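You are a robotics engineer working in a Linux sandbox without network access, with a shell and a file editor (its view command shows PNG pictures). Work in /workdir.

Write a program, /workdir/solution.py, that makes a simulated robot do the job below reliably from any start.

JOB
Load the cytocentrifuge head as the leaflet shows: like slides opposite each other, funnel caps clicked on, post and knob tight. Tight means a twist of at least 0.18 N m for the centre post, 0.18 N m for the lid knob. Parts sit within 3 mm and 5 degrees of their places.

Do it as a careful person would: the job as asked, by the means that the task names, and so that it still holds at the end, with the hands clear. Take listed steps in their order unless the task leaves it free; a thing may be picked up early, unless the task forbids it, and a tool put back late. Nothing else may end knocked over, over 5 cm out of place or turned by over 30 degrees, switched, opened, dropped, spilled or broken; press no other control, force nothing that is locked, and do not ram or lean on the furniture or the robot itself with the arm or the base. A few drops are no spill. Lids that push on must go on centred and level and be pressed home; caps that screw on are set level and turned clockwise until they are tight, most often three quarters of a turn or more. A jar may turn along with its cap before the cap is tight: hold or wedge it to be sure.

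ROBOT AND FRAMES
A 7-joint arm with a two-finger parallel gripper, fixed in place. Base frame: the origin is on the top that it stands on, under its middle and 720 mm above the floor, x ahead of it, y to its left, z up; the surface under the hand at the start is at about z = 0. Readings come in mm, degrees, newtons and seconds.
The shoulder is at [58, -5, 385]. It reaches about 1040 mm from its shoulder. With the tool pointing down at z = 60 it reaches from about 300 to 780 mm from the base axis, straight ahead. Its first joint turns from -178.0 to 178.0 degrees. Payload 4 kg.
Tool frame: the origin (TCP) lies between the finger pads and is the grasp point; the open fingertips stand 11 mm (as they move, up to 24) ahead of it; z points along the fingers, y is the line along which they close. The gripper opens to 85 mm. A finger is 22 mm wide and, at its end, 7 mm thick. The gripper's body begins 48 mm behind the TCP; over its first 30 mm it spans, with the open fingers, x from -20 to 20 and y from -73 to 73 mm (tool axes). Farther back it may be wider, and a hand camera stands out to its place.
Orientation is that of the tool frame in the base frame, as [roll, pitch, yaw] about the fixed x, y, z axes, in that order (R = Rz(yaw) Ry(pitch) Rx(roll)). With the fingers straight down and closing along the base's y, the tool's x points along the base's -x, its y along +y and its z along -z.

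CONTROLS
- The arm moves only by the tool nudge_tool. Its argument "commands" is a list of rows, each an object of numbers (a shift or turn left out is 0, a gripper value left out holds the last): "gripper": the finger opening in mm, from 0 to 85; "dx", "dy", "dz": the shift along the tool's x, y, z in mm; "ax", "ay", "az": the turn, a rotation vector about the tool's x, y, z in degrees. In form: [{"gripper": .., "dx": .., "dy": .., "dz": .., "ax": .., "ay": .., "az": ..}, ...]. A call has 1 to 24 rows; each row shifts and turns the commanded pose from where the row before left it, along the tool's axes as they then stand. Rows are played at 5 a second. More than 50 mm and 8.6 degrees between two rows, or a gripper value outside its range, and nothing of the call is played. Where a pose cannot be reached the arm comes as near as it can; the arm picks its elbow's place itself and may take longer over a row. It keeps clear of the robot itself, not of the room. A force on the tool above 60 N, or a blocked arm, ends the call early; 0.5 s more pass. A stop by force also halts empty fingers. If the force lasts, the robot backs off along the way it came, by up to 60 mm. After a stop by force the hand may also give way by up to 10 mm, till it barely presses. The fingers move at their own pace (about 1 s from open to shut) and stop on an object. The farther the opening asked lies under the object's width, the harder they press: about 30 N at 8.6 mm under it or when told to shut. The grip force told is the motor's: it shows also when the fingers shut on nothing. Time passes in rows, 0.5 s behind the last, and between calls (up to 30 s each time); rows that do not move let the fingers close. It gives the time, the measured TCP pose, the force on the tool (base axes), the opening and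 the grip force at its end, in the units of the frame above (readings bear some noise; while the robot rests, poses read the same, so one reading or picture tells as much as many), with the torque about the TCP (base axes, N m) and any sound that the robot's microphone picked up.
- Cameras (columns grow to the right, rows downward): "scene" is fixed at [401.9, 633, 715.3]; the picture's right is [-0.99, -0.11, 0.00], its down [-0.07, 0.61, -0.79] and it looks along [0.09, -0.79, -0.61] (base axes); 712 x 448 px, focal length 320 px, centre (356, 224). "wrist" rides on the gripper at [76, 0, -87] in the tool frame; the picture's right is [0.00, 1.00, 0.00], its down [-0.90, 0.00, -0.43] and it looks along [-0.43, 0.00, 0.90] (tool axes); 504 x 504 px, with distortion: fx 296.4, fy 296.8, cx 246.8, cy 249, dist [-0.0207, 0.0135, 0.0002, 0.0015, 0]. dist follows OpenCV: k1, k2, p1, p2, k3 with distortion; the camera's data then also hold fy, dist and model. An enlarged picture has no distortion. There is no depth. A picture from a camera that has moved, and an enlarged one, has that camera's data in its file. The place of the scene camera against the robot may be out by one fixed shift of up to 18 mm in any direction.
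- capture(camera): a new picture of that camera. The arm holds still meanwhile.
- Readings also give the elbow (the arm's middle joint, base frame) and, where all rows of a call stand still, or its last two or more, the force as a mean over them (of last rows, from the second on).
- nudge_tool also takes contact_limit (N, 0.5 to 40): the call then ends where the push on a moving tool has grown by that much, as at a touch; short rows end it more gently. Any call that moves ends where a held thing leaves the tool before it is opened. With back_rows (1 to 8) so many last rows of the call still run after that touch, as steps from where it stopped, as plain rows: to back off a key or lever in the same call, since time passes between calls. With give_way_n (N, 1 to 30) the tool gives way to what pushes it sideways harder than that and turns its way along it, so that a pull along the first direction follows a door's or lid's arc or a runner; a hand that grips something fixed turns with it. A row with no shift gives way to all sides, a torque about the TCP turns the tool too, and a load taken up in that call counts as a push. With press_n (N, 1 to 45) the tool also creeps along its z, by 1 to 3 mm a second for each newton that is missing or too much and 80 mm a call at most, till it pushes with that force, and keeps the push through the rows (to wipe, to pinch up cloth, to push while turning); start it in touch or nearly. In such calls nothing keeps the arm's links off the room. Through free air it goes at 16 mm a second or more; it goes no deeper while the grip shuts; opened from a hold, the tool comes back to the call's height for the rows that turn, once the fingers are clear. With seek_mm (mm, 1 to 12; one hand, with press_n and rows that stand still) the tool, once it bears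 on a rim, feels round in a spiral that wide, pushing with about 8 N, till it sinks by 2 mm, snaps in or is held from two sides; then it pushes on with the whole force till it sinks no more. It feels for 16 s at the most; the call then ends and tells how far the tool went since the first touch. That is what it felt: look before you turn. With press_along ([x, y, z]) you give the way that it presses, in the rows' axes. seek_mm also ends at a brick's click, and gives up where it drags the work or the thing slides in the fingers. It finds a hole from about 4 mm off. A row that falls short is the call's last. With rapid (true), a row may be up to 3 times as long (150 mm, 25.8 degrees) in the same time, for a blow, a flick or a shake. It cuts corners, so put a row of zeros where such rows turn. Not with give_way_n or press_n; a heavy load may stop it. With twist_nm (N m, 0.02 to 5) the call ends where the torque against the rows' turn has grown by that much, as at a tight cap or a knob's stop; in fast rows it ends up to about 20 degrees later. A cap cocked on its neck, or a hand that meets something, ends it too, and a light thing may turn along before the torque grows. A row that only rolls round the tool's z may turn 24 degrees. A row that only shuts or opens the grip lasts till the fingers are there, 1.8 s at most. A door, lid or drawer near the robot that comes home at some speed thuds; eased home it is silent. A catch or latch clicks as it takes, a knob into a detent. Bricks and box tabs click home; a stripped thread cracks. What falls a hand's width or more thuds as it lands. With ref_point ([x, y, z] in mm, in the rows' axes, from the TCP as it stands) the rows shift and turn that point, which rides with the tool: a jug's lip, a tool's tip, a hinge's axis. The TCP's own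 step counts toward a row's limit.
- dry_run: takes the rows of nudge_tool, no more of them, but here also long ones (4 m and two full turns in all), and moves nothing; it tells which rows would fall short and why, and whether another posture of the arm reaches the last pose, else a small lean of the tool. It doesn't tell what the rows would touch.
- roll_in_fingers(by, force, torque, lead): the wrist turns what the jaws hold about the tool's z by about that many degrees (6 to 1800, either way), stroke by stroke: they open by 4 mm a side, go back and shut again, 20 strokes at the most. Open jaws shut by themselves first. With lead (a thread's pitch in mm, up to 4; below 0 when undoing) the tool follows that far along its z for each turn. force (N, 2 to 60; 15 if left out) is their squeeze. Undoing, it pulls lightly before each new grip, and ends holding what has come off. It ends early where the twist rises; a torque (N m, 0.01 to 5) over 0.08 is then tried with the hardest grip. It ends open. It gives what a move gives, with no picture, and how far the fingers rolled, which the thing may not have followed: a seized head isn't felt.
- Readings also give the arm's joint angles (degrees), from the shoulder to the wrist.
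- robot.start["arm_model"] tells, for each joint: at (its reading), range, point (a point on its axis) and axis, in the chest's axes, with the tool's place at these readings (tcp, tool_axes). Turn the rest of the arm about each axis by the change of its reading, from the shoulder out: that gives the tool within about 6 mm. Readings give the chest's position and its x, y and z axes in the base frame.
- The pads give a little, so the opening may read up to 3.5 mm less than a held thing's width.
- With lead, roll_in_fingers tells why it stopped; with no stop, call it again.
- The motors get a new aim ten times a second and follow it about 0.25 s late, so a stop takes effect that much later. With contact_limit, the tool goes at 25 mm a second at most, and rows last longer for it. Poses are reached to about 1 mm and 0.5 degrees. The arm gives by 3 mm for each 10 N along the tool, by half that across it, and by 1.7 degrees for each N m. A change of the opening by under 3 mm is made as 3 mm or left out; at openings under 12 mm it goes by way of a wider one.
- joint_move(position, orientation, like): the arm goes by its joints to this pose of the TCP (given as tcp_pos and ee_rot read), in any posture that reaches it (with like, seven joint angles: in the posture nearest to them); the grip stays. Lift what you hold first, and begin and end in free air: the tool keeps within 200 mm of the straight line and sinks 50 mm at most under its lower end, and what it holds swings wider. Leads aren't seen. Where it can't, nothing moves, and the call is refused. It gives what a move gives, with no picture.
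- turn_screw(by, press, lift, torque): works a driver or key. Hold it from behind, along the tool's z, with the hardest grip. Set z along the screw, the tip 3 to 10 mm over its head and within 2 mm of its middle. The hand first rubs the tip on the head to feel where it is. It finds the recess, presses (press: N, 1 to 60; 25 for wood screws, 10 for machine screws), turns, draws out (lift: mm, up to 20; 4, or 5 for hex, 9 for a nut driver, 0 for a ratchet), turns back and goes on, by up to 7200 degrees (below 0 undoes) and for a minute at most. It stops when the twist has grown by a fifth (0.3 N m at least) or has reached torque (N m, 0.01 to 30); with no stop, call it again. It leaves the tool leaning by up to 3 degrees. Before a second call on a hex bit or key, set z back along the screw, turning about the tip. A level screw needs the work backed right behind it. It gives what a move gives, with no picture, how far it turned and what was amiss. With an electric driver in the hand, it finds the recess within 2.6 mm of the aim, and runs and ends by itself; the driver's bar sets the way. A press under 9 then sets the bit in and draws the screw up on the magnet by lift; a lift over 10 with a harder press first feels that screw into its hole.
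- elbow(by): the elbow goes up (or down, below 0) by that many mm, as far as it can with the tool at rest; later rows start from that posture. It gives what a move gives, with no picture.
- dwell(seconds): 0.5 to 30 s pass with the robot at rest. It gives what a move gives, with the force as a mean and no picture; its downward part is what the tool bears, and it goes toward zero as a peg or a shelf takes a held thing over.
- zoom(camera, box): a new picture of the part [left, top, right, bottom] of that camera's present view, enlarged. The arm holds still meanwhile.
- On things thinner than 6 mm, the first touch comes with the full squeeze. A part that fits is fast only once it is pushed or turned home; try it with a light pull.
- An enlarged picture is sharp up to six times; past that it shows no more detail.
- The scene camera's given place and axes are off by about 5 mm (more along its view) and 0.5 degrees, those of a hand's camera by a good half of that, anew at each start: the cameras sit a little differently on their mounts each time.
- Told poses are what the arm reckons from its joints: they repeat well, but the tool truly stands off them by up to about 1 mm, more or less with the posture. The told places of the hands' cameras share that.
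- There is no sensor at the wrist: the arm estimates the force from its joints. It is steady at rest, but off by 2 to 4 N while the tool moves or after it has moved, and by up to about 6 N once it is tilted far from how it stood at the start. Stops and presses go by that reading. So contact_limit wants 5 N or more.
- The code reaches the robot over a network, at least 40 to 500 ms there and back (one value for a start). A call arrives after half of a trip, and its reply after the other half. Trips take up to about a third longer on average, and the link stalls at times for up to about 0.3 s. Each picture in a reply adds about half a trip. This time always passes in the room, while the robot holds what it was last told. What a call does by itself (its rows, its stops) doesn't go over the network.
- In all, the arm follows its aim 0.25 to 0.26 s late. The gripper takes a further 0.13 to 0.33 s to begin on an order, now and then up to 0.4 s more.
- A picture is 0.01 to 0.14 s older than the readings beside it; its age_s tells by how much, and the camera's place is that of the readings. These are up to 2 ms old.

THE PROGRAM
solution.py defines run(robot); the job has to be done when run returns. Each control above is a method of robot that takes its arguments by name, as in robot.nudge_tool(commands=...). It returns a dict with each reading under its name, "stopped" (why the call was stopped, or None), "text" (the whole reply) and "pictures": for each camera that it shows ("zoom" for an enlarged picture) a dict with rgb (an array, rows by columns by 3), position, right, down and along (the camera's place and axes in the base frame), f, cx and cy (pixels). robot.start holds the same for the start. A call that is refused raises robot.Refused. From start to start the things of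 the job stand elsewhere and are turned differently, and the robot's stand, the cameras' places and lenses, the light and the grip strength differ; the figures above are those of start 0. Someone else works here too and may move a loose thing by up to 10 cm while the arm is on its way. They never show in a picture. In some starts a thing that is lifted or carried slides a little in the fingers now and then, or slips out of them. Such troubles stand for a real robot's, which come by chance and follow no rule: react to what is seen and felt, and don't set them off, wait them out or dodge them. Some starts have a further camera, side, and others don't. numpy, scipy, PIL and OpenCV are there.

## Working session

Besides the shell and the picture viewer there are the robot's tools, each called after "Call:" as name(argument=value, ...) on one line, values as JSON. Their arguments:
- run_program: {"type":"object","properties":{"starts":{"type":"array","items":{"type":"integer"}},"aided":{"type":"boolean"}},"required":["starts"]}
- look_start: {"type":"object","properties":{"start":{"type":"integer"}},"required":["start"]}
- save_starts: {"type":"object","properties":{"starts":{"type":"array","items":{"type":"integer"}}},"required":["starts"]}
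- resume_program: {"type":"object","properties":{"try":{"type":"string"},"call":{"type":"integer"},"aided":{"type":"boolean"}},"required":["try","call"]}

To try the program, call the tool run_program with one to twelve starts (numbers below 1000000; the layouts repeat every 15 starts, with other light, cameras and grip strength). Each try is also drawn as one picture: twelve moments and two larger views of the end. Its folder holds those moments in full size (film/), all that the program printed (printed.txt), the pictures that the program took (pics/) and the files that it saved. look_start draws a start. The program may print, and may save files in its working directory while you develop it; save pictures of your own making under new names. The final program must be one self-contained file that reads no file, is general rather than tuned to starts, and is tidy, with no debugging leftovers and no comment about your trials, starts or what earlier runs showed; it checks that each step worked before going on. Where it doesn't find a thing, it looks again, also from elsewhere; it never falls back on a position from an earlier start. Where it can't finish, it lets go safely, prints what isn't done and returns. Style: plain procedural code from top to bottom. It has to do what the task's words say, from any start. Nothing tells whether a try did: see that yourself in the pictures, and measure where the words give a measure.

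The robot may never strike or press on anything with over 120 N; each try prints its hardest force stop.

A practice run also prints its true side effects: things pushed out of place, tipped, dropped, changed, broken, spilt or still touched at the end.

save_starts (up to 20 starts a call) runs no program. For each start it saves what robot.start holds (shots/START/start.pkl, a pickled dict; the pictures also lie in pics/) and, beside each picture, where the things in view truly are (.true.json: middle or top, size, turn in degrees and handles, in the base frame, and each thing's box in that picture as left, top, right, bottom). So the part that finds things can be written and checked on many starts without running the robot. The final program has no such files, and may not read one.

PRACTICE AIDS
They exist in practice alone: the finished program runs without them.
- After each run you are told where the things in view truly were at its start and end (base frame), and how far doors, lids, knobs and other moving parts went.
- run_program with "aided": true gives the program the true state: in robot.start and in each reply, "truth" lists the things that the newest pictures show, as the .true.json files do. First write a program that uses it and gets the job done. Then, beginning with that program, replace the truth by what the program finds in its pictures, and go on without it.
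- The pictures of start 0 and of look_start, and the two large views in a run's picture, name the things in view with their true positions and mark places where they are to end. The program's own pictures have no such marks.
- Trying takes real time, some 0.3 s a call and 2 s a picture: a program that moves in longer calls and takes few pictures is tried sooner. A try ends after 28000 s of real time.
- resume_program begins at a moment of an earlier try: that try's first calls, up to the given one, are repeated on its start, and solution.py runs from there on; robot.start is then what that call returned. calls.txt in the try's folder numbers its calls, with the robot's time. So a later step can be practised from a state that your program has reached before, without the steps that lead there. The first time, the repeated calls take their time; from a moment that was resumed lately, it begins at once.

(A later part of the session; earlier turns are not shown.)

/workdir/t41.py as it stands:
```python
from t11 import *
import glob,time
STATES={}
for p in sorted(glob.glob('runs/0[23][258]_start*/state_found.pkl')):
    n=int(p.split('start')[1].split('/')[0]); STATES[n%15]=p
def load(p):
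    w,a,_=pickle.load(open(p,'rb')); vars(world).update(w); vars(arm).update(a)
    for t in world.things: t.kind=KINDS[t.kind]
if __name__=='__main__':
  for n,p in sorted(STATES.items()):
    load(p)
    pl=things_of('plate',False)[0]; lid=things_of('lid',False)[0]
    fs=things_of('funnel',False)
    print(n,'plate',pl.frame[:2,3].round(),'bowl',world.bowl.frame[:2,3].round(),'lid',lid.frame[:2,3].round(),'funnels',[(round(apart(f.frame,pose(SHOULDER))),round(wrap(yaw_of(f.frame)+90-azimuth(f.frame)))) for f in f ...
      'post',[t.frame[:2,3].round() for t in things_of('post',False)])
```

```bash
cd /workdir && export OMP_NUM_THREADS=1 && (timeout 500 python3 t43.py 1:funnel:81:-62 6:funnel:81:-62 > o1.txt 2>&1 &) ; timeout 500 python3 t43.py 5:funnel:81:-62 0:funnel:81:62; cat o1.txt
```

```text
5:funnel:81:-62 1508
   none 67s
0:funnel:81:62 1508
   tilt81 up[0.9 0.5 0.2] yaw-60 w 21 flaw -1 lean 22/60 roll 71/5 -> tilt0 up[0. 0. 1.] yaw139 [ 889. -213.    4.] 0s
```

```bash
cd /workdir && cat src/b_shapes.py src/f_planning.py
```

```text
# ---------------------------------------------------------------- edge models
# A shape has straight edges, rings (x, y, z, radius), drums (x, y, z0, radius0, z1, radius1) whose
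# outline depends on the view, and convex solids that hide what lies behind them.

def shape(lines=(), rings=(), drums=(), solids=()):
    return SimpleNamespace(lines=list(lines), rings=list(rings), drums=list(drums), solids=list(solids))


def joined(*shapes):
    return shape(*(sum((getattr(s, key) for s in shapes), []) for key in ("lines", "rings", "drums", "solids")))


def planes_of(corners):
    return np.unique(ConvexHull(corners).equations.round(5), axis=0)


def block(corners):
    corners = np.array(corners, float)
    planes = planes_of(corners)
    on = np.abs(corners @ planes[:, :3].T + planes[:, 3]) < 0.01
    lines = [corners[[i, j]] for i in range(len(corners)) for j in range(i) if (on[i] & on[j]).sum() >= 2]
    return shape(lines, solids=[planes])


def box(xs, ys, zs):
    return block([(x, y, z) for x in xs for y in ys for z in zs])


def wall_along_x(xs, section):
    return block([(x, y, z) for x in xs for y, z in section])


def wall_along_y(ys, section):
    return block([(x, y, z) for y in ys for x, z in section])


def drum(z0, r0, z1, r1, y=0.0, rims=(True, True)):
    ends = ((z0, r0), (z1, r1))
    corners = [np.array([0, y, z]) + r * heading(a) for z, r in ends for a in range(0, 360, 20)]
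    rings = [(0, y, z, r) for (z, r), sharp in zip(ends, rims) if sharp]
    return shape(rings=rings, drums=[(0, y, z0, r0, z1, r1)], solids=[planes_of(corners)])


def moved_solids(solids, frame):
    back = inverse(frame)
    return [planes @ back for planes in solids]


def moved(model, frame):
    """The shape in another upright frame."""
    rings = [(*apply(frame, ring[:3]), ring[3]) for ring in model.rings]
    drums = [(*apply(frame, (x, y, z0)), r0, z1 + frame[2, 3], r1) for x, y, z0, r0, z1, r1 in model.drums]
    return shape([apply(frame, line) for line in model.lines], rings, drums, moved_solids(model.solids, frame))


def with_twin(model):
    """The shape and its mirror image in x."""
    flip = np.diag([-1.0, 1.0, 1.0, 1.0])
    return joined(model, moved(model, flip))


def edgeless(model):
    """The shape without its edges: it only hides things."""
    return shape(solids=model.solids)


def polygon(*corners):
    return shape([np.array([corners[i - 1], corner], float) for i, corner in enumerate(corners)])


def points_of(model, step=7.0):
    """Points all along a shape's edges."""
    circles = model.rings + [(x, y, z, r) for x, y, z0, r0, z1, r1 in model.drums
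                             for z, r in np.linspace((z0, r0), (z1, r1), int((z1 - z0) / step) + 2)]
    return np.concatenate([np.linspace(a, b, int(np.linalg.norm(b - a) / step) + 2) for a, b in model.lines]
                          + [[(x, y, z) + r * heading(a) for a in range(0, 360, 20)] for x, y, z, r in circles])


# Every part has its origin at the middle of its foot. Clip, slide and funnel have y towards their back.
HUB = joined(block([(x * h, y * h, z) for h, z in ((8, 12), (8, 29), (6, 33)) for x in (-1, 1) for y in (-1, 1)]),
             drum(33, 4, 50.5, 4, rims=(False, False)), shape(rings=[(0, 0, 52, 3)]))
RIM = shape(rings=[(0, 0, 40.5, 100.4), (0, 0, 40.5, 97.9), (0, 0, 32.5, 89.8)])
BOWL = joined(HUB, RIM)
BOWL_STAVE = wall_along_x((-14, 14), [(90, 0), (101, 0), (101, 41), (97, 41), (90, 33)])
BOWL_WALL = joined(*[moved(BOWL_STAVE, upright((0, 0, 0), a)) for a in range(0, 360, 15)])
POCKET_WALL = np.array([(0, 0), (3, 0), (3, 12), (1.5, 12), (0, 9.5)])
POCKET = joined(with_twin(wall_along_y((-11.4, 11.4), POCKET_WALL + (17.4, 0))),
                *[wall_along_x((-17.4, 17.4), (POCKET_WALL + (8.4, 0)) * (s, 1)) for s in (-1, 1)])
POCKETS = [upright(70 * heading(a + 90) + 6 * UP, a) for a in (0, 90, 180, 270)]
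PLATE = joined(drum(0, 86, 6, 86, rims=(False, True)), drum(6, 23.7, 24, 23.7, rims=(False, True)),
               polygon((8.3, 8.3, 24), (-8.3, 8.3, 24), (-8.3, -8.3, 24), (8.3, -8.3, 24)),
               *[moved(POCKET, seat) for seat in POCKETS])
POST = joined(drum(0, 13.9, 6, 13.9), drum(6, 11.9, 36, 11.9, rims=(False, False)),
              drum(38, 12.8, 62, 12.8, rims=(False, False)), drum(62, 11.8, 69, 11.8, rims=(False, True)),
              drum(69, 3.85, 103.5, 3.85, rims=(False, False)), shape(rings=[(0, 0, 25, 12), (0, 0, 105.3, 3)]))
RIB = wall_along_x((10, 13.5), [(0.6, 0), (3.1, 0), (3.1, 48), (2.1, 52), (1.6, 52), (0.6, 48)])
CLIP = joined(wall_along_x((-17, 17), [(5, 0), (8, 0), (8, 58), (6.8, 58), (5, 54)]),
              with_twin(wall_along_y((-8, 5), [(13.6, 0), (17, 0), (17, 52), (15.4, 52), (13.6, 48)])),
              with_twin(wall_along_x((9, 13.6), [(-8, 0), (-3.7, 0), (-3.7, 48), (-5.6, 52), (-8, 52)])),
              box((-13.6, 13.6), (-8, 5), (0, 6)), edgeless(with_twin(RIB)))
SLIDE = joined(box((-13, 13), (-0.6, 0.6), (0, 76)),
               shape([np.array([(-13, y, 56), (13, y, 56)]) for y in (-0.6, 0.6)]))
CUP_Y = -19.0
FILTER_CARD = polygon((12.5, 1.9, 0.6), (-12.5, 1.9, 0.6), (-12.5, 1.9, 53.1), (12.5, 1.9, 53.1))
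FUNNEL = joined(box((-13, 13), (-1.8, 1.75), (0, 53.9)), FILTER_CARD, edgeless(box((-5, 5), (CUP_Y, -1.9), (16, 26))),
                drum(14.5, 5.5, 49.6, 10.95, CUP_Y, (False, False)), drum(49.6, 10.95, 66, 10.95, CUP_Y, (False, True)),
                shape(rings=[(0, CUP_Y, 66, 8.9)]))
FUNNEL_HOLDER = joined(with_twin(box((14.2, 16.6), (-5.1, 5.1), (0, 12.85))), drum(0, 4.75, 13.3, 4.75, CUP_Y),
                       *[box((-14.2, 14.2), (s * 2.75, s * 5.1), (0, 12.85)) for s in (-1, 1)])
CAP = joined(drum(0, 13.8, 10.5, 13.8, rims=(True, False)), shape(rings=[(0, 0, 11.6, 13.4), (0, 0, 0, 11.4)]))
KNOB = joined(drum(0, 10.9, 5.5, 10.9, rims=(True, False)), drum(5.5, 17, 20.5, 17, rims=(True, False)),
              shape(rings=[(0, 0, 21.7, 16.7)]))
LID_GRIP = joined(drum(77, 19, 95, 19), shape(rings=[(0, 0, 95, 4.7)]))
LID = joined(LID_GRIP, shape(rings=[(0, 0, 8, 96), (0, 0, 12, 96.3)]))
PEDESTAL = joined(box((-150, 130), (-135, 215), (75, 106)), moved(drum(0, 55, 400, 55), pose((60, 0, 0))))
BACKDROP = wall_along_x((-400, 400), [(140, 0), (215, 300), (300, 500), (600, 500), (600, 0)])
CAMERA_HOUSING = box((40, 110), (-27, 27), (-125, -79))
WRIST = box((-45, 45), (-45, 45), (-350, -150))


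def fingertip(opening):
    """How far the fingertips stand ahead of the TCP."""
    return 24 - 13 * (min(opening, 85) / 85) ** 2.4


def hand_shape(opening):
    tip, gap = fingertip(opening), opening / 2
    pad = box((gap, gap + 7), (-11, 11), (tip - 38, tip))
    link = wall_along_y((-15, 15), [(gap + 7, tip - 13), (gap + 17, tip - 18), (gap + 2, tip - 40),
                                    (60 + gap / 3, -48), (12, -60)])
    fingers = moved(with_twin(joined(pad, link)), upright((0, 0, 0), 90))
    return joined(fingers, box((-20, 20), (-70, 70), (-78, -48)), box((-66, 40), (-40, 40), (-150, -78)))




# ---------------------------------------------------------------- choosing a grasp

HOVER = 40.0
RELEASE = 9.0
# The jaws must meet a part squarely, or it twists and binds in its holder. The funnel's cup has eight
# flats; it may also be held by the two edges that lie in line with its back.
TWISTS = {"clip": (90, -90), "slide": (90, -90), "funnel": (90, *np.arange(-157.5, 180, 45))}


def grasp_pose(thing, twist, lean, rise):
    """The tool on a thing: turned from its x axis by twist, leaning, with the fingertips at the kind's height."""
    k = thing.kind
    rot = hand(yaw_of(thing.frame) + twist, lean)
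    corner = apply(thing.frame, (0, CUP_Y if k.name == "funnel" else 0, k.tip + rise))
    aside = np.clip(11 * lean / 30 - math.copysign(3, twist), -11, 11) if k.name == "funnel" else 0
    lift = (11 - abs(aside)) * abs(math.sin(math.radians(lean)))
    return pose(corner + lift * UP + rot @ (aside, 0, -fingertip(k.width)), rot)


def backed_off(tool, distance):
    return tool @ pose((0, 0, -distance))


def look_pose(thing, grasp):
    return leaned_into_reach(backed_off(grasp, max(55, thing.kind.height - thing.kind.tip + 30)))


def distance_to(points, solids):
    columns = np.vstack([points.T, np.ones(len(points))])
    return min((planes @ columns).max(0).min() for planes in solids)


def obstacles_near(frame, but, more=()):
    """Edge points and solids of all that the hand could meet near a pose, and of more shapes at their poses."""
    shapes = [(t.kind.bulk, t.frame) for t in world.things
              if t is not but and apart(t.frame, frame) < 240] + [(PEDESTAL, np.eye(4)), *more]
    return SimpleNamespace(points=np.concatenate([apply(at, points_of(model)) for model, at in shapes]),
                           solids=[planes for model, at in shapes for planes in moved_solids(model.solids, at)])


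@functools.cache
def hand_at(opening):
    model = joined(hand_shape(opening), CAMERA_HOUSING, WRIST)
    return SimpleNamespace(points=points_of(model), solids=model.solids)


def clearance(tool, the_hand, obstacles):
    return min(distance_to(apply(tool, the_hand.points), obstacles.solids),
               distance_to(apply(inverse(tool), obstacles.points), the_hand.solids))


def roll_of(tool):
    return abs(wrap(yaw_and_lean(tool)[0] - azimuth(tool)))


def drawback(of_kind, twist, lean, tool):
    """Counts against a grasp: a lean, a wrist near its stop, and a funnel held by edges or with its foot unseen."""
    cost = abs(lean) + roll_of(tool) / 60 + 20 * (roll_of(tool) > 165)
    if of_kind.name == "funnel":
        cost += abs(wrap(twist - 90, 180)) / 4 + 14 * (twist == 90) + 40 * (twist < 0 or lean > 8)
    return cost


def grasps(thing):
    """The grasps (twist, lean, rise) that reach a thing without touching anything, the best first."""
    k = thing.kind
    others = obstacles_near(thing.frame, thing)
    wide, narrow = hand_at(k.opening), hand_at(k.width + 5)
    options = []
    for twist in TWISTS.get(k.name, range(-180, 180, 15)):
        for lean in range(-54, 55, 2):
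            tool = grasp_pose(thing, twist, lean, 0)
            if in_reach(tool) and in_reach(shifted(tool, 35 * UP)):
                options.append((drawback(k, twist, lean, tool), twist, lean))
    for _, twist, lean in sorted(options):
        for rise in (0, 3):
            tool = grasp_pose(thing, twist, lean, rise)
            if (clearance(inverse(thing.frame) @ tool, narrow, k) > 1.2 and clearance(tool, wide, others) > 2.5
                    and clearance(look_pose(thing, tool), wide, others) > 8):
                yield twist, lean, rise
                break


def best_place(thing, hold, places, obstacles):
    """Of some places (host, seat in its frame), the one that the hand can best bring a thing to with this hold."""
    the_hand = hand_at(thing.kind.width + RELEASE)
    rated = []
    for rank, (host, seat) in enumerate(places):
        tool = host.frame @ seat @ inverse(hold)
        if in_reach(tool) and in_reach(shifted(tool, (thing.kind.entry + HOVER) * UP)):
            room = clearance(tool, the_hand, obstacles)
            if room > 2:
                rated.append((roll_of(tool) / 90 + 4 * (roll_of(tool) > 165) - min(room, 10), rank))
    return places[min(rated)[1]] if rated else None


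def plan(thing, places):
    """A grasp and one of the places that go together, or None."""
    obstacles = obstacles_near(places[0][0].frame, thing)
    for grasp in grasps(thing):
        place = best_place(thing, inverse(grasp_pose(thing, *grasp)) @ thing.frame, places, obstacles)
        if place:
            return grasp, place
    return None
```

```bash
cd /workdir && sleep 45; cat o1.txt; cat src/a_head.py src/d_motion.py
```

```text
1:funnel:81:-62 1508
   none 75s
"""Loads the cytocentrifuge head in the leaflet's order: carrier plate, centre post, clips, slides,
funnels, caps, lid, knob.

Each part is found by matching an edge model to pictures of the hand camera, is measured again in
the fingers, and is lowered into its measured seat with a limit on the force. Lengths are in mm,
angles in degrees, and a pose is a 4 x 4 matrix.
"""
import functools
import itertools
import math
from types import SimpleNamespace

import cv2
import numpy as np
from scipy.ndimage import gaussian_filter1d
from scipy.optimize import least_squares
from scipy.spatial import ConvexHull
from scipy.spatial.transform import Rotation

UP = np.array([0.0, 0.0, 1.0])


class Trouble(Exception):
    """A step that could not be done."""


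# ---------------------------------------------------------------- poses

def turn(vector):
    return Rotation.from_rotvec(np.asarray(vector, float), degrees=True).as_matrix()


def rotvec(rot):
    return Rotation.from_matrix(rot[:3, :3]).as_rotvec(degrees=True)


def pose(place=(0, 0, 0), rot=None):
    result = np.eye(4)
    result[:3, 3] = place
    if rot is not None:
        result[:3, :3] = rot[:3, :3]
    return result


def upright(place, yaw=0.0):
    return pose(place, turn([0, 0, yaw]))


def shifted(frame, by):
    return pose(frame[:3, 3] + by, frame)


def inverse(frame):
    return pose(-frame[:3, :3].T @ frame[:3, 3], frame[:3, :3].T)


def apply(frame, points):
    return np.asarray(points, float) @ frame[:3, :3].T + frame[:3, 3]


def heading(yaw):
    return np.array([math.cos(math.radians(yaw)), math.sin(math.radians(yaw)), 0.0])


def bearing(vector):
    return math.degrees(math.atan2(vector[1], vector[0]))


def yaw_of(frame):
    return bearing(frame[:3, 0])


def wrap(angle, period=360.0):
    return (angle + period / 2) % period - period / 2


def apart(a, b):
    """Level distance between two poses."""
    return float(np.linalg.norm(a[:2, 3] - b[:2, 3]))




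# ---------------------------------------------------------------- moving the arm
# arm.tool is the measured pose of the tool and arm.aim the pose last commanded. While the fingers
# hold a part, arm.part is that thing, arm.hold its pose in the tool frame and arm.width its width there.

SHOULDER = np.array([60.0, 0.0, 385.0])
WRIST_TO_TCP = 310.0
REACH = (256.0, 724.0)
OFF_AXIS = 215.0
MOST_SWING = 68.0
CLEAR_HEIGHT = 165.0
ALOFT = 380.0
ROW_KEYS = ("dx", "dy", "dz", "ax", "ay", "az")
FINGERS_DOWN = np.diag([1.0, -1.0, -1.0])

arm = SimpleNamespace()


def hand(yaw, lean=0.0):
    """The tool pointing down with its camera towards yaw, the fingertips leaning towards that side."""
    return turn([0, 0, yaw]) @ FINGERS_DOWN @ turn([0, lean, 0])


def yaw_and_lean(tool):
    """Splits the tool's orientation into a yaw and a lean (a rotation vector in the tool's axes)."""
    axis = np.cross(-UP, tool[:3, 2])
    size = np.linalg.norm(axis)
    level = turn(-axis / max(size, 1e-9) * math.degrees(math.atan2(size, -tool[2, 2]))) @ tool[:3, :3]
    return yaw_of(level), rotvec(level.T @ tool[:3, :3])


def azimuth(frame):
    return bearing(frame[:3, 3] - SHOULDER)


def shoulder_to_wrist(tool):
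    return tool[:3, 3] - WRIST_TO_TCP * tool[:3, 2] - SHOULDER


def stretch(tool):
    return np.linalg.norm(shoulder_to_wrist(tool))


def in_reach(tool):
    return REACH[0] <= stretch(tool) <= REACH[1] and np.linalg.norm(shoulder_to_wrist(tool)[:2]) >= OFF_AXIS


def leaned_into_reach(tool, pivot=None):
    """Leans the tool about a point (its TCP if none is given) until the wrist is within the arm's reach."""
    pivot = pose(tool[:3, 3] if pivot is None else pivot)
    axis = np.cross(heading(azimuth(pivot)), UP)
    for _ in range(100):
        if in_reach(tool):
            break
        tool = pivot @ pose(rot=turn(axis * (0.5 if stretch(tool) > REACH[1] else -0.5))) @ inverse(pivot) @ tool
    return tool


def note(reply):
    arm.tool = pose(reply["tcp_pos"], Rotation.from_euler("xyz", reply["ee_rot"], degrees=True).as_matrix())
    sweep, _, arm.swing, _, twist, bend, arm.roll = reply["joint angles"]
    arm.contorted = abs(sweep) > 140 or abs(twist) > 90 and bend < 0
    arm.force = np.array(reply["ft_force"])
    arm.opening = reply["opening"]
    arm.heard += str(reply.get("heard", ""))
    if arm.part is not None:
        arm.part.frame = arm.tool @ arm.hold
    return reply


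def play(rows, **options):
    """Plays rows in as many calls as they need; tells why they stopped, if they did."""
    for first in range(0, len(rows), 24):
        stopped = note(arm.robot.nudge_tool(commands=rows[first:first + 24], **options))["stopped"]
        if stopped:
            arm.aim, arm.aim_known = arm.tool, False
        if arm.part is not None and arm.opening < arm.width - 5.5:
            thing, arm.part = arm.part, None
            thing.placed, thing.fallen = False, True
            raise Trouble(f"the {thing.kind.name} has slipped out of the fingers")
        if stopped:
            return stopped
    return None


def rows_through(poses, step):
    rows, last = [], arm.aim
    for goal in poses:
        shift, spin = goal[:3, 3] - last[:3, 3], rotvec(inverse(last) @ goal)
        count = max(1, math.ceil(max(np.linalg.norm(shift) / step, np.linalg.norm(spin) / 8.3)))
        for i in range(count):
            local = (last[:3, :3] @ turn(spin * i / count)).T @ shift
            rows.append(dict(zip(ROW_KEYS, (np.concatenate([local, spin]) / count).tolist())))
        last = goal
    return rows


def move(*poses, step=45, opening=None, **options):
    """Goes through poses in free air and comes to rest; tells why it stopped, if it did."""
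    rows = rows_through(poses, step) + [{"dz": 0.0}] * 2
    if opening is not None:
        rows[0]["gripper"] = float(opening)
    stopped = play(rows, **options)
    if stopped:
        return stopped
    error = inverse(poses[-1]) @ arm.tool
    if np.linalg.norm(error[:3, 3]) > 5 or np.linalg.norm(rotvec(error)) > 3:
        arm.aim, arm.aim_known = arm.tool, False
        return "fell short"
    trust = 0.4 if arm.aim_known else 1.0
    arm.aim, arm.aim_known = poses[-1] @ pose(error[:3, 3] * trust, turn(rotvec(error) * trust)), True
    return None


def set_fingers(opening):
    play([{"gripper": float(opening)}, {"dz": 0.0}, {"dz": 0.0}])


def row_length():
    return 45 if arm.part is None else 30


def route(goal, other_way):
    """Poses that lead up, across and down to a goal. The hand turns the way that its last joint allows."""
    (yaw0, lean0), (yaw1, lean1) = yaw_and_lean(arm.aim), yaw_and_lean(goal)
    roll0 = arm.roll + wrap(yaw0 - azimuth(arm.aim) - arm.roll)
    roll1 = wrap(yaw1 - azimuth(goal))
    if other_way:
        roll1 -= math.copysign(360, roll1)
    yaw0, yaw1 = azimuth(arm.aim) + roll0, azimuth(goal) + roll1
    below = 25 if arm.part is None else np.linalg.norm(arm.hold[:3, 3]) + 5
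    start, end = arm.aim[:3, 3].copy(), goal[:3, 3].copy()
    start[2] = end[2] = max(start[2], end[2], CLEAR_HEIGHT + below)
    way, spin, tip = end - start, yaw1 - yaw0, lean1 - lean0
    count = math.ceil(max(np.linalg.norm(way) / row_length(), (abs(spin) + np.linalg.norm(tip)) / 8, 1))
    return [leaned_into_reach(pose(start + way * u, hand(yaw0 + spin * u) @ turn(lean0 + tip * u)))
            for u in np.linspace(0, 1, count + 1)] + [goal]


def rise_to(height):
    move(leaned_into_reach(shifted(arm.aim, max(0, height - arm.aim[2, 3]) * UP)), step=row_length())


def turn_aloft(goal):
    """Rises high over the bench and goes on by the joints, to stand over a goal in the arm's usual posture."""
    rise_to(ALOFT)
    over = leaned_into_reach(shifted(goal, (ALOFT - goal[2, 3]) * UP))
    angles = Rotation.from_matrix(over[:3, :3]).as_euler("xyz", degrees=True)
    usual = [azimuth(over), 30, 0, 80, 0, 70, wrap(yaw_and_lean(over)[0] - azimuth(over))]
    try:
        note(arm.robot.joint_move(position=over[:3, 3].tolist(), orientation=angles.tolist(), like=usual))
    except arm.robot.Refused as refusal:
        print(refusal)
    arm.aim, arm.aim_known = arm.tool, False


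def head_for(goal, opening=None):
    """Goes to a goal over the things and keeps the elbow up; tells why it did not get there, if so."""
    stopped = None
    for attempt in range(4):
        if arm.contorted or goal[:3, 2] @ arm.aim[:3, 2] < 0.35 or attempt == 3:
            turn_aloft(goal)
        if abs(arm.swing) > MOST_SWING or "blocked" in str(stopped):
            note(arm.robot.elbow(by=200))
        stopped = move(*route(goal, stopped and abs(arm.roll) > 172), step=row_length(), opening=opening)
        if not stopped or "force" in stopped or "hand on" in stopped:
            break
    return stopped


def travel(goal, opening=None):
    stopped = head_for(goal, opening)
    if stopped:
        raise Trouble(f"the arm did not get to {goal[:3, 3].round()}: {stopped}")


# ---------------------------------------------------------------- the hand camera

def camera_pose(picture):
    axes = np.column_stack([picture["right"], picture["down"], picture["along"]])
    return pose(picture["position"], Rotation.from_matrix(axes).as_matrix())


def begin(robot):
    arm.robot, arm.part, arm.hold, arm.heard = robot, None, None, ""
    note(robot.start)
    arm.aim, arm.aim_known = arm.tool, True
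    picture = robot.start["pictures"]["wrist"]
    arm.mount = inverse(arm.tool) @ camera_pose(picture)
    arm.mount_error = np.eye(4)
    arm.lens = SimpleNamespace(focal=picture["f"], centre=np.array([picture["cx"], picture["cy"]]),
                               size=np.array(picture["rgb"].shape[1::-1]))


def enlarge(left, top, side):
    """A view of a square part of the hand camera's picture."""
    picture = arm.robot.zoom(camera="wrist", box=[left, top, left + side, top + side])["pictures"]["zoom"]
    told = camera_pose(picture)
    return SimpleNamespace(image=np.array(picture["rgb"], np.uint8), told=told, camera=told @ arm.mount_error,
                           focal=picture["f"], centre=np.array([picture["cx"], picture["cy"]]) - 0.5,
                           solids=moved_solids(hand_shape(arm.opening).solids, arm.tool), fields={})


def look(model, frame, margin):
    """A view that just holds a shape at a pose, with a margin round it. It is at least 100 mm wide."""
    points = points_of(model)
    whole = SimpleNamespace(camera=arm.tool @ arm.mount @ arm.mount_error, **vars(arm.lens))
    pixels = project(whole, apply(frame, points)).clip(0, whole.size)
    scale = whole.focal / np.linalg.norm(whole.camera[:3, 3] - apply(frame, np.mean(points, 0)))
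    wanted = max(np.ptp(pixels, axis=0).max() + 2 * margin * scale, 100 * scale)
    side = int(np.clip(wanted, whole.size.min() / 5, whole.size.min() - 8))
    left, top = ((pixels.min(0) + pixels.max(0) - side) / 2).clip(0, whole.size - side)
    return enlarge(int(left), int(top), side)


def camera_over(point, yaw, distance, slant=0.0):
    """The tool pose that puts the camera at a distance over a point, slanting towards the side of yaw."""
    eye = point + distance * (UP * math.cos(math.radians(slant)) + heading(yaw) * math.sin(math.radians(slant)))
    return leaned_into_reach(pose(eye - hand(yaw) @ arm.mount[:3, 3], hand(yaw)), point)


SURVEYS = (((660, 22, (-32, 0, 32)), (430, 8, (48, 0, -48)), (330, -20, (-45, 5, 55))),
           ((400, -10, (70, 25, -22, -70)), (580, 12, (-50, -17, 17, 50)), (720, 28, (18, -18))))


def survey(round_):
    """Views of the whole work space from above; each round takes them from other places."""
    views = []
    side = int(0.62 * arm.lens.size.min())
    for radius, lean, bearings in SURVEYS[round_]:
        for towards in bearings:
            place = SHOULDER * (1, 1, 0) + radius * heading(towards) + 335 * UP
            head_for(leaned_into_reach(pose(place, hand(towards, lean))))
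            views += [enlarge(left, 0, side) for left in (0, int(arm.lens.size[0]) - side)]
    return views
```

```bash
cd /workdir && cat src/g_handling.py src/i_job.py src/j_run.py
```

```text
# ---------------------------------------------------------------- keeping track of the things

SEEN = 0.56


def things_of(name, placed):
    """The placed or the loose things of a kind, the nearest to the robot first."""
    return sorted((t for t in world.things if t.kind.name == name and t.placed == placed),
                  key=lambda t: apart(t.frame, pose(SHOULDER)))


def head_anchor():
    """The thing that best shows where the head stands."""
    return (things_of("plate", True) or [world.bowl])[0]


def relocate(thing, frame):
    """Gives a thing its new pose. What is built into the head goes along with it."""
    if thing is head_anchor():
        change = frame @ inverse(thing.frame)
        for other in world.things:
            if other.placed and other is not thing:
                other.frame = change @ other.frame
    thing.frame = frame


def measure(thing, views, span, model=None, pivot=None):
    """Fits a thing near its last pose, with its neighbours in the way: the pose and the share of edges seen."""
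    solids = [planes for other in world.things if other is not thing and apart(other.frame, thing.frame) < 180
              for planes in moved_solids(other.kind.model.solids, other.frame)]
    views = [SimpleNamespace(**{**vars(view), "solids": view.solids + solids}) for view in views]
    span = np.array(span, float) * (1, 1, 1, 1, 1, bool(thing.kind.period))
    pivot = (0, 0, thing.kind.height / 2) if pivot is None else pivot
    return fit(model or thing.kind.model, thing.frame, views, span, pivot)


def grip_point(of_kind):
    return np.array([0, CUP_Y * (of_kind.name == "funnel"), of_kind.tip + 5])


def measure_loose(thing):
    """Measures a loose thing in a new view, also as if it were turned otherwise; tells the share seen."""
    k, before = thing.kind, thing.frame
    view, pivot = look(k.model, before, 12), grip_point(k) * (1, 1, 0)
    fits = []
    for yaw in {"clip": (0, 180), "funnel": (0, -20, 20)}.get(k.name, (0,)):
        thing.frame = changed(before, (0, 0, 0, 0, 0, yaw), pivot)
        fits.append(measure(thing, [view], (8, 8, 0, 2 * (k.name == "slide"), 0, 14), k.resting, pivot))
    frame, share = max(fits, key=lambda result: result[1])
    thing.frame = frame if share > SEEN else before
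    return share


def confirmed(thing):
    """Checks a doubtful find from high above before the hand goes down to it.

    It takes one very clear view, or two fair ones that agree: a picture on the leaflet gives neither."""
    last_share = 0
    for side in (0, 70):
        head_for(camera_over(apply(thing.frame, 30 * UP), azimuth(thing.frame) + side, 400, 11))
        before, share = thing.frame, measure_loose(thing)
        thing.frame = upright(thing.frame[:3, 3], yaw_of(thing.frame))
        agreed = min(share, last_share) > SEEN and apart(before, thing.frame) < 3
        if share > 0.87 or agreed and (share + last_share) / 2 > 0.66:
            return True
        last_share = share
    return False


def views_around(frame):
    """Wide views of a place from three sides, one after the other."""
    for side in (0, 90, -90):
        head_for(camera_over(frame[:3, 3] * (1, 1, 0), azimuth(frame) + side, 430, 8))
        yield [look(shape(rings=[(0, 0, 30, 170)]), upright(frame[:3, 3] * (1, 1, 0)), 0)]


def find_head():
    """Looks for the head when it is not where it was: first around that place, then everywhere.

    The bowl's rim shows where it stands, and all that is built into it shows how it is turned."""
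    before, views = world.bowl.frame, []
    model = joined(*[moved(t.kind.model, inverse(before) @ t.frame) for t in world.things if t.placed])
    for more in itertools.chain(views_around(before), (survey(n) for n in (0, 1))):
        views += more
        for rim in detect(kind("rim", RIM, 1, 0, 40.5), views, 1, foot=0)[:2]:
            near = best_views(views, rim.frame[:3, 3], 3)
            guesses = [upright(rim.frame[:3, 3], yaw_of(before) + turned) for turned in (0, -30, 30) if near]
            frame, share = max((fit(model, guess, near, (6, 6, 0, 0, 0, 15)) for guess in guesses),
                               key=lambda result: result[1], default=(before, 0))
            if share > (0.7 if len(views) < 3 else 0.55):
                return relocate(head_anchor(), frame @ inverse(before) @ head_anchor().frame)
    raise Trouble("the bowl is not to be found")


def head_stands_still():
    """Checks from above that the head stands about where it stood, and looks for it if not."""
    anchor = head_anchor()
    frame, share = measure(anchor, [look(anchor.kind.model, anchor.frame, 5)], (4, 4, 1, 0, 0, 3))
    if share < SEEN:
        find_head()
    elif apart(frame, anchor.frame) > 2.2:
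        relocate(anchor, upright((*frame[:2, 3], anchor.frame[2, 3]), yaw_of(frame)))
    return share >= SEEN


def calibrate():
    """Measures the bowl's hub from four sides, which also shows how the camera truly sits on the hand."""
    bowl, sights = world.bowl, []
    for side, distance, slant in ((0, 300, 15), (-130, 170, 25), (-45, 170, 5), (45, 170, 30), (130, 170, 15)):
        head_for(camera_over(apply(bowl.frame, 30 * UP), azimuth(bowl.frame) + side, distance, slant))
        model = HUB if sights else BOWL
        view = look(model, bowl.frame, 14)
        if not sights:
            bowl.frame = measure(bowl, [view], (10, 10, 18, 0, 0, 0), RIM)[0]
        frame, share = measure(bowl, [view], (9, 9, 4, 0, 0, 10) if sights else (2, 2, 2, 0, 0, 45), model)
        bowl.frame = upright(frame[:3, 3] * (1, 1, 0), yaw_of(frame))
        if share < SEEN:
            return False
        sights.append(matches(model, frame, view, 3))
        arm.mount_error, bowl.frame = mount_error_from(sights, bowl.frame)
    return max(np.median(np.abs(misses(m, bowl.frame, m.view))) for m in sights) < 3


def missing(of_kind):
    return of_kind.count - sum(thing.kind is of_kind for thing in world.things)


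def take_stock(views, round_):
    """Finds all the loose things anew in the views of one survey, and takes the other survey if any is missing.

    A thing that was known before and now stands nowhere counts as fallen."""
    before = [thing for thing in world.things if not thing.placed]
    world.things = [thing for thing in world.things if thing.placed]
    for last in (False, True):
        for k in map(KINDS.get, ("plate", "post", "knob", "cap", "lid", "funnel", "slide", "clip")):
            for thing in detect(k, views, missing(k), world.things)[:missing(k) + 3] if missing(k) else ():
                if missing(k) and (thing.sure or confirmed(thing)) and not overlaps(thing.frame, world.things):
                    world.things.append(thing)
        if last or not any(map(missing, KINDS.values())):
            break
        views = views + survey(1 - round_)
    for thing in before:
        if missing(thing.kind) and not overlaps(thing.frame, things_of(thing.kind.name, False)):
            thing.fallen = not confirmed(thing)
            world.things.append(thing)


def find_things():
    views = survey(0)
    world.white = white_of(views)
    world.things = detect(KINDS["bowl"], views, 1, foot=0)[:1]
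    if not world.things or world.things[0].share < 0.65:
        world.things = detect(KINDS["bowl"], views + survey(1), 1, foot=0)[:1]
    if not world.things:
        raise Trouble("the bowl is not to be found")
    world.bowl = world.things[0]
    world.bowl.placed = True
    for _ in range(4):
        if calibrate():
            for view in views:
                view.camera = view.told @ arm.mount_error
            return take_stock(views, 0)
        find_head()
    raise Trouble("the bowl's hub could not be measured")


# ---------------------------------------------------------------- taking and placing a part

def let_go():
    """Opens the fingers and draws them back clear of the thing that they held."""
    thing, arm.part = arm.part, None
    set_fingers(arm.width + RELEASE)
    move(look_pose(thing, arm.tool))


def inspect(thing, grasp):
    """Measures a thing from just behind a grasp; tells whether it is turned about as the grasp supposes."""
    k, before = thing.kind, thing.frame
    travel(look_pose(thing, grasp_pose(thing, *grasp)), opening=k.opening)
    if thing.placed:
        frame, share = measure(thing, [look(k.model, before, 12)], (4, 4, 5, 0, 0, 5))
        thing.frame = frame if share > SEEN else before
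    else:
        share = measure_loose(thing)
    if share <= SEEN:
        raise Trouble(f"the {k.name} is not where it was")
    return abs(wrap(yaw_of(thing.frame) - yaw_of(before))) < 12


def grip(thing, tool, width):
    """Goes on to a tool pose and closes the fingers on a thing that has just been measured."""
    if move(look_pose(thing, tool), tool, contact_limit=12):
        move(look_pose(thing, tool))
        raise Trouble(f"the fingers met something on their way to the {thing.kind.name}")
    set_fingers(0)
    arm.part, arm.hold, arm.width = thing, inverse(arm.tool) @ thing.frame, width
    if abs(arm.opening - width + 1) > 4:
        let_go()
        raise Trouble(f"the fingers did not close on the {thing.kind.name}")


def take(thing, grasp):
    """Grips a thing and lifts it. If it does not come freely, it is put down again."""
    grip(thing, grasp_pose(thing, *grasp), thing.kind.width)
    way = UP if thing.placed or thing.kind.holder else -arm.aim[:3, 2]
    thing.home, thing.placed = thing.home if thing.placed else thing.frame, False
    if move(shifted(arm.aim, 14 * way), step=7):
        move(shifted(arm.aim, -14 * way), step=2, contact_limit=9)
        let_go()
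        raise Trouble(f"the {thing.kind.name} sticks where it stands")
    move(shifted(arm.aim, 21 * way), step=12)


def at_gripped_depth(frame, gripped, pivot, view):
    """Shifts a pose of the held part along the line of sight, which one view measures poorly.

    A part slides downward in the fingers, not across them: that way it stays where it was gripped."""
    sight = apply(frame, pivot) - view.camera[:3, 3]
    sight /= np.linalg.norm(sight)
    across = np.cross(arm.tool[:3, 1], UP)
    off, slope = (apply(frame, pivot) - apply(gripped, pivot)) @ across, sight @ across
    return shifted(frame, -np.clip(off * slope / (slope ** 2 + 0.07), -3.5, 3.5) * sight)


def measure_hold(view):
    """Measures how the held part sits in the fingers. It counts as tipped only if that fits clearly better.

    For the funnel, whose foot lies far from the grip, even a slight tip is measured."""
    thing, gripped, pivot = arm.part, arm.part.frame, grip_point(arm.part.kind)
    frame, share = measure(thing, [view], (4, 4, 9, 0, 0, 5), pivot=pivot)
    if share < 0.8:
        tipped, tipped_share = measure(thing, [view], (4, 4, 9, 10, 10, 8), pivot=pivot)
        if tipped_share > share + 0.12:
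            frame, share = tipped, tipped_share
    if thing.kind.name == "funnel":
        thing.frame = frame
        frame, share = measure(thing, [view], (2, 2, 3, 3, 3, 3), pivot=pivot)
    if share < SEEN:
        raise Trouble(f"the {thing.kind.name} does not sit in the fingers as it should")
    thing.frame = at_gripped_depth(frame, gripped, pivot, view)
    arm.hold = inverse(arm.tool) @ thing.frame


def tool_for(seat, rise):
    """The tool pose that holds the part so high over a seat."""
    return shifted(seat, rise * UP) @ inverse(arm.hold)


def hover_over(seat, entry):
    """Holds the part over a seat, measures its hold, and gives a view of both."""
    travel(tool_for(seat, entry + HOVER))
    mouth = shape(rings=[(0, 0, z, 22) for z in (entry - 25, entry)])
    view = look(joined(moved(arm.part.kind.model, pose((entry + HOVER) * UP)), mouth), seat, 5)
    measure_hold(view)
    return view


def lower(seat, entry, attempt):
    """Lowers the held part to a touch, slowly where it enters and where it lands; tells how high it stands.

    A funnel, which turns easily in the fingers, pauses twice just after the entry and gives up there
    if it bears a few newtons."""
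    wary = arm.part.kind.name == "funnel"
    goal = tool_for(seat, entry + 4)
    for _ in range(3):
        if move(goal) or apart(arm.tool, goal) < 0.55:
            break
    rises = [entry + 4.0]
    while rises[-1] > -7:
        rises.append(rises[-1] - (5 if 7 < rises[-1] < entry - 6 else 1.4))
    most = arm.force[2] + 2.8 + attempt
    for steps in np.split(np.diff(rises), (5, 7) if wary else 1):
        if move(*[shifted(arm.aim, drop * UP) for drop in np.cumsum(steps)], contact_limit=9) or arm.force[2] > most:
            break
    return arm.part.frame[2, 3] - seat[2, 3]


def set_down(frame):
    """Stands the held part on a free spot or in an empty holder."""
    thing = arm.part
    entry = points_of(thing.kind.holder)[:, 2].max() if thing.kind.holder else 0
    for attempt in range(5):
        view = hover_over(frame, entry)
        if thing.kind.name == "funnel":
            place = SimpleNamespace(kind=thing.kind, frame=frame)
            holder, share = measure(place, [view], (2.5, 2.5, 0, 0, 0, 2), FUNNEL_HOLDER, (0, 0, 0))
            frame = holder if share > 0.7 else frame
        if lower(frame, entry, attempt) < 3:
            let_go()
            thing.frame = frame
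            return
        move(tool_for(frame, entry + HOVER), step=12)
    raise Trouble(f"the {thing.kind.name} cannot be set down")


def lay_down(frame):
    """Lowers the held part to about a pose until it touches, and lets go."""
    travel(leaned_into_reach(tool_for(frame, 70), frame[:3, 3] + 70 * UP))
    for rise, step in ((6, 3), (-10, 1.4)):
        if move(leaned_into_reach(tool_for(frame, rise), frame[:3, 3] + rise * UP), step=step, contact_limit=9):
            break
    let_go()


def put_back():
    """Frees the hand: what it holds goes back to where it stood, by sight or else by touch."""
    try:
        if arm.part is not None:
            set_down(arm.part.home)
    except Trouble as trouble:
        print(trouble)
        if arm.part is not None:
            lay_down(arm.part.home)


def insert(host, seat):
    """Brings the held part into a seat, which is given in the frame of its host."""
    k = arm.part.kind
    for attempt in range(5):
        above = tool_for(host.frame @ seat, CLEAR_HEIGHT - (host.frame @ seat)[2, 3])
        travel(leaned_into_reach(above @ pose((-125, 0, 0)) if host is world.bowl else above))
        if not head_stands_still():
            continue
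        before, view = host.frame, hover_over(host.frame @ seat, k.entry)
        if host is not world.bowl:
            frame, share = measure(host, [view], (2.5, 2.5, 0, 0, 0, 2))
            if share < SEEN:
                continue
            relocate(host, frame)
        if -3.5 < lower(host.frame @ seat, k.entry, attempt) < k.slack:
            return
        move(tool_for(host.frame @ seat, k.entry + HOVER), step=12)
        relocate(host, before)
    raise Trouble(f"the {k.name} does not go into its seat")


def stands_in(thing, seat, slack):
    """Looks, from other sides too if need be, whether a thing that has been let go stands in its seat."""
    model = LID_GRIP if thing.kind.name == "lid" else thing.kind.model
    in_bowl = inverse(world.bowl.frame) @ seat
    for side in (None, 90, -90):
        thing.frame = upright(thing.frame[:3, 3], yaw_of(thing.frame))
        if side:
            head_for(camera_over(apply(thing.frame, thing.kind.height * UP), azimuth(thing.frame) + side, 200, 15))
            if not head_stands_still():
                continue
        seat = world.bowl.frame @ in_bowl
        frame, share = measure(thing, [look(model, thing.frame, 8)], (5, 5, 3, 0, 0, 5), model)
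        if share > SEEN:
            thing.frame = frame
            turned = abs(wrap(yaw_of(frame) - yaw_of(seat))) if thing.kind.period else 0
            if apart(frame, seat) < 2.8 and frame[2, 3] - seat[2, 3] < slack + 1 and turned < 5:
                thing.frame = seat
                return True
    return False


# ---------------------------------------------------------------- the steps of the job

TIGHT_TORQUE = 0.33
THREAD_LEAD = 1.25
MOST_PUSH = 36.0
EASY_LEAN = 26


def all_round(host, place):
    return [(host, upright(place, yaw)) for yaw in range(0, 360, 15)]


def bring_nearer(thing):
    """Moves a part that cannot be fitted from where it stands to a place where another of its kind stood."""
    homes = [other.home for other in things_of(thing.kind.name, True)]
    for home in sorted(homes, key=lambda home: apart(home, pose(SHOULDER))):
        choice = plan(thing, [(SimpleNamespace(frame=home), np.eye(4))])
        if choice and apart(home, thing.frame) > 30:
            if inspect(thing, choice[0]):
                take(thing, choice[0])
                set_down(home)
            return
    raise Trouble(f"there is no way to take the {thing.kind.name}")


def next_part(name, hue, places):
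    """The farthest loose part of a kind that can go straight to one of the places, and the plan for it.

    The hand leans steeply for that only if there is no other way. A part that has been stood up comes first."""
    loose = [thing for thing in things_of(name, False) if hue in (None, thing.hue)]
    if not loose:
        raise Trouble(f"a {name} is not to be found")
    for thing in sorted(loose[::-1], key=lambda thing: apart(thing.frame, thing.home) < 30):
        if name == "slide" and thing.frame[:3, 1] @ places[0][0].home[:3, 1] < 0:
            thing.frame = thing.frame @ upright((0, 0, 0), 180)
        if name == "plate":
            quarters = round((yaw_of(thing.frame) - yaw_of(world.bowl.frame)) / 90)
            thing.frame = thing.frame @ upright((0, 0, 0), -90 * quarters)
        choice = plan(thing, places)
        if choice and (abs(choice[0][1]) <= EASY_LEAN or thing is loose[0] and not things_of(name, True)):
            return thing, choice
    return loose[0], None


def install(name, places, hue=None):
    """Puts a part of a kind into one of some places (host, seat in its frame); tells which part and place."""
    misplaced = None
    for attempt in range(9):
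        for thing in fallen_things():
            stand_up(thing)
        try:
            thing, choice = (misplaced, plan(misplaced, places)) if misplaced else next_part(name, hue, places)
            if choice is None:
                bring_nearer(thing)
                continue
            grasp, place = choice
            if not inspect(thing, grasp):
                continue
            take(thing, grasp)
            insert(*place)
            let_go()
            thing.placed = True
            if stands_in(thing, place[0].frame @ place[1], thing.kind.slack):
                return thing, place
            print(f"the {name} does not stand in its seat")
            misplaced = thing
        except Trouble as trouble:
            print(trouble)
            put_back()
            if misplaced:
                misplaced.placed, misplaced.fallen, misplaced = False, True, None
            if not fallen_things():
                take_stock(survey(attempt % 2), attempt % 2)
    raise Trouble(f"a {name} could not be put in")


def tighten(thing):
    """Screws down a post or knob that stands on its stud."""
    seat = inverse(head_anchor().frame) @ thing.frame
    for _ in range(4):
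        try:
            grasp = next((g for g in grasps(thing) if g[1] == 0), None)
            if grasp is None:
                raise Trouble(f"the hand cannot stand upright over the {thing.kind.name}")
            inspect(thing, grasp)
            grip(thing, grasp_pose(thing, *grasp), thing.kind.width)
        except Trouble as trouble:
            print(trouble)
            find_head()
            continue
        for _ in range(4):
            reply = note(arm.robot.roll_in_fingers(by=1800, force=30, torque=TIGHT_TORQUE, lead=THREAD_LEAD))
            stopped = reply["stopped"]
            if stopped:
                break
        arm.aim, arm.aim_known = arm.tool, False
        let_go()
        if stands_in(thing, head_anchor().frame @ seat, 1.5) and "torque asked" in str(stopped):
            return
    raise Trouble(f"the {thing.kind.name} did not get tight")


def click_on(cap):
    """Presses a cap with the shut fingertips until it snaps. The hand keeps the funnel from leaning away."""
    tool = pose(apply(cap.frame, (0, 0, cap.kind.height + 1.5 + fingertip(0))), hand(yaw_and_lean(arm.tool)[0]))
    for _ in range(3):
        if "snap" in arm.heard:
            break
        move(shifted(tool, 45 * UP), shifted(tool, 6 * UP), opening=0)
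        start = arm.tool
        move(shifted(tool, -6 * UP), step=1.5, contact_limit=6)
        for _ in range(14):
            if "snap" in arm.heard or arm.force[2] > MOST_PUSH:
                break
            goal = shifted(arm.aim, (start - arm.tool)[:3, 3] * (0.9, 0.9, 0) - 3 * UP)
            rows, arm.aim = rows_through([goal], 45) + [{"dz": 0.0}], goal
            if play(rows):
                break
        move(start, shifted(start, 39 * UP), step=15)
    if "snap" not in arm.heard or not stands_in(cap, cap.frame, 1.5):
        raise Trouble("a cap did not click on")


def fill(name, places):
    """Puts a part of a kind into each of the places."""
    while places:
        filled = install(name, places)[1]
        places = [place for place in places if place is not filled]


def fit_plate():
    install("plate", [(world.bowl, pose((0, 0, 12)))])


def fit_post():
    tighten(install("post", all_round(head_anchor(), (0, 0, 24.5)))[0])


def fit_clips():
    fill("clip", [(head_anchor(), seat) for seat in POCKETS])


def fit_slides():
    plate = inverse(head_anchor().frame)
    clips = sorted(things_of("clip", True), key=lambda clip: bearing(apply(plate, clip.frame[:3, 3]) + (0, 9, 0)))
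    for first, hue in enumerate(KINDS["slide"].hues):
        for clip in clips[first::2]:
            install("slide", [(clip, pose((0, 4.2, 6)))], hue)


def fit_funnels():
    fill("funnel", [(clip, pose((0, -2.0, 6))) for clip in things_of("clip", True)])


def fit_caps():
    for funnel in things_of("funnel", True):
        arm.heard = ""
        click_on(install("cap", all_round(funnel, (0, CUP_Y, 57.5)))[0])


def fit_lid():
    install("lid", all_round(things_of("post", True)[0], (0, 0, -4.3)))


def fit_knob():
    tighten(install("knob", all_round(things_of("post", True)[0], (0, 0, 91)))[0])


STEPS = (("plate", fit_plate), ("post", fit_post), ("clips", fit_clips), ("slides", fit_slides),
         ("funnels", fit_funnels), ("caps", fit_caps), ("lid", fit_lid), ("knob", fit_knob))


def run(robot):
    begin(robot)
    left = [name for name, _ in STEPS]
    try:
        find_things()
        for name, step in STEPS:
            step()
            left.remove(name)
    except (Trouble, robot.Refused) as trouble:
        print(trouble)
    try:
        put_back()
        rise_to(300)
    except (Trouble, robot.Refused) as trouble:
        print(trouble)
    print("not done: " + ", ".join(left) if left else "the head is loaded")
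```

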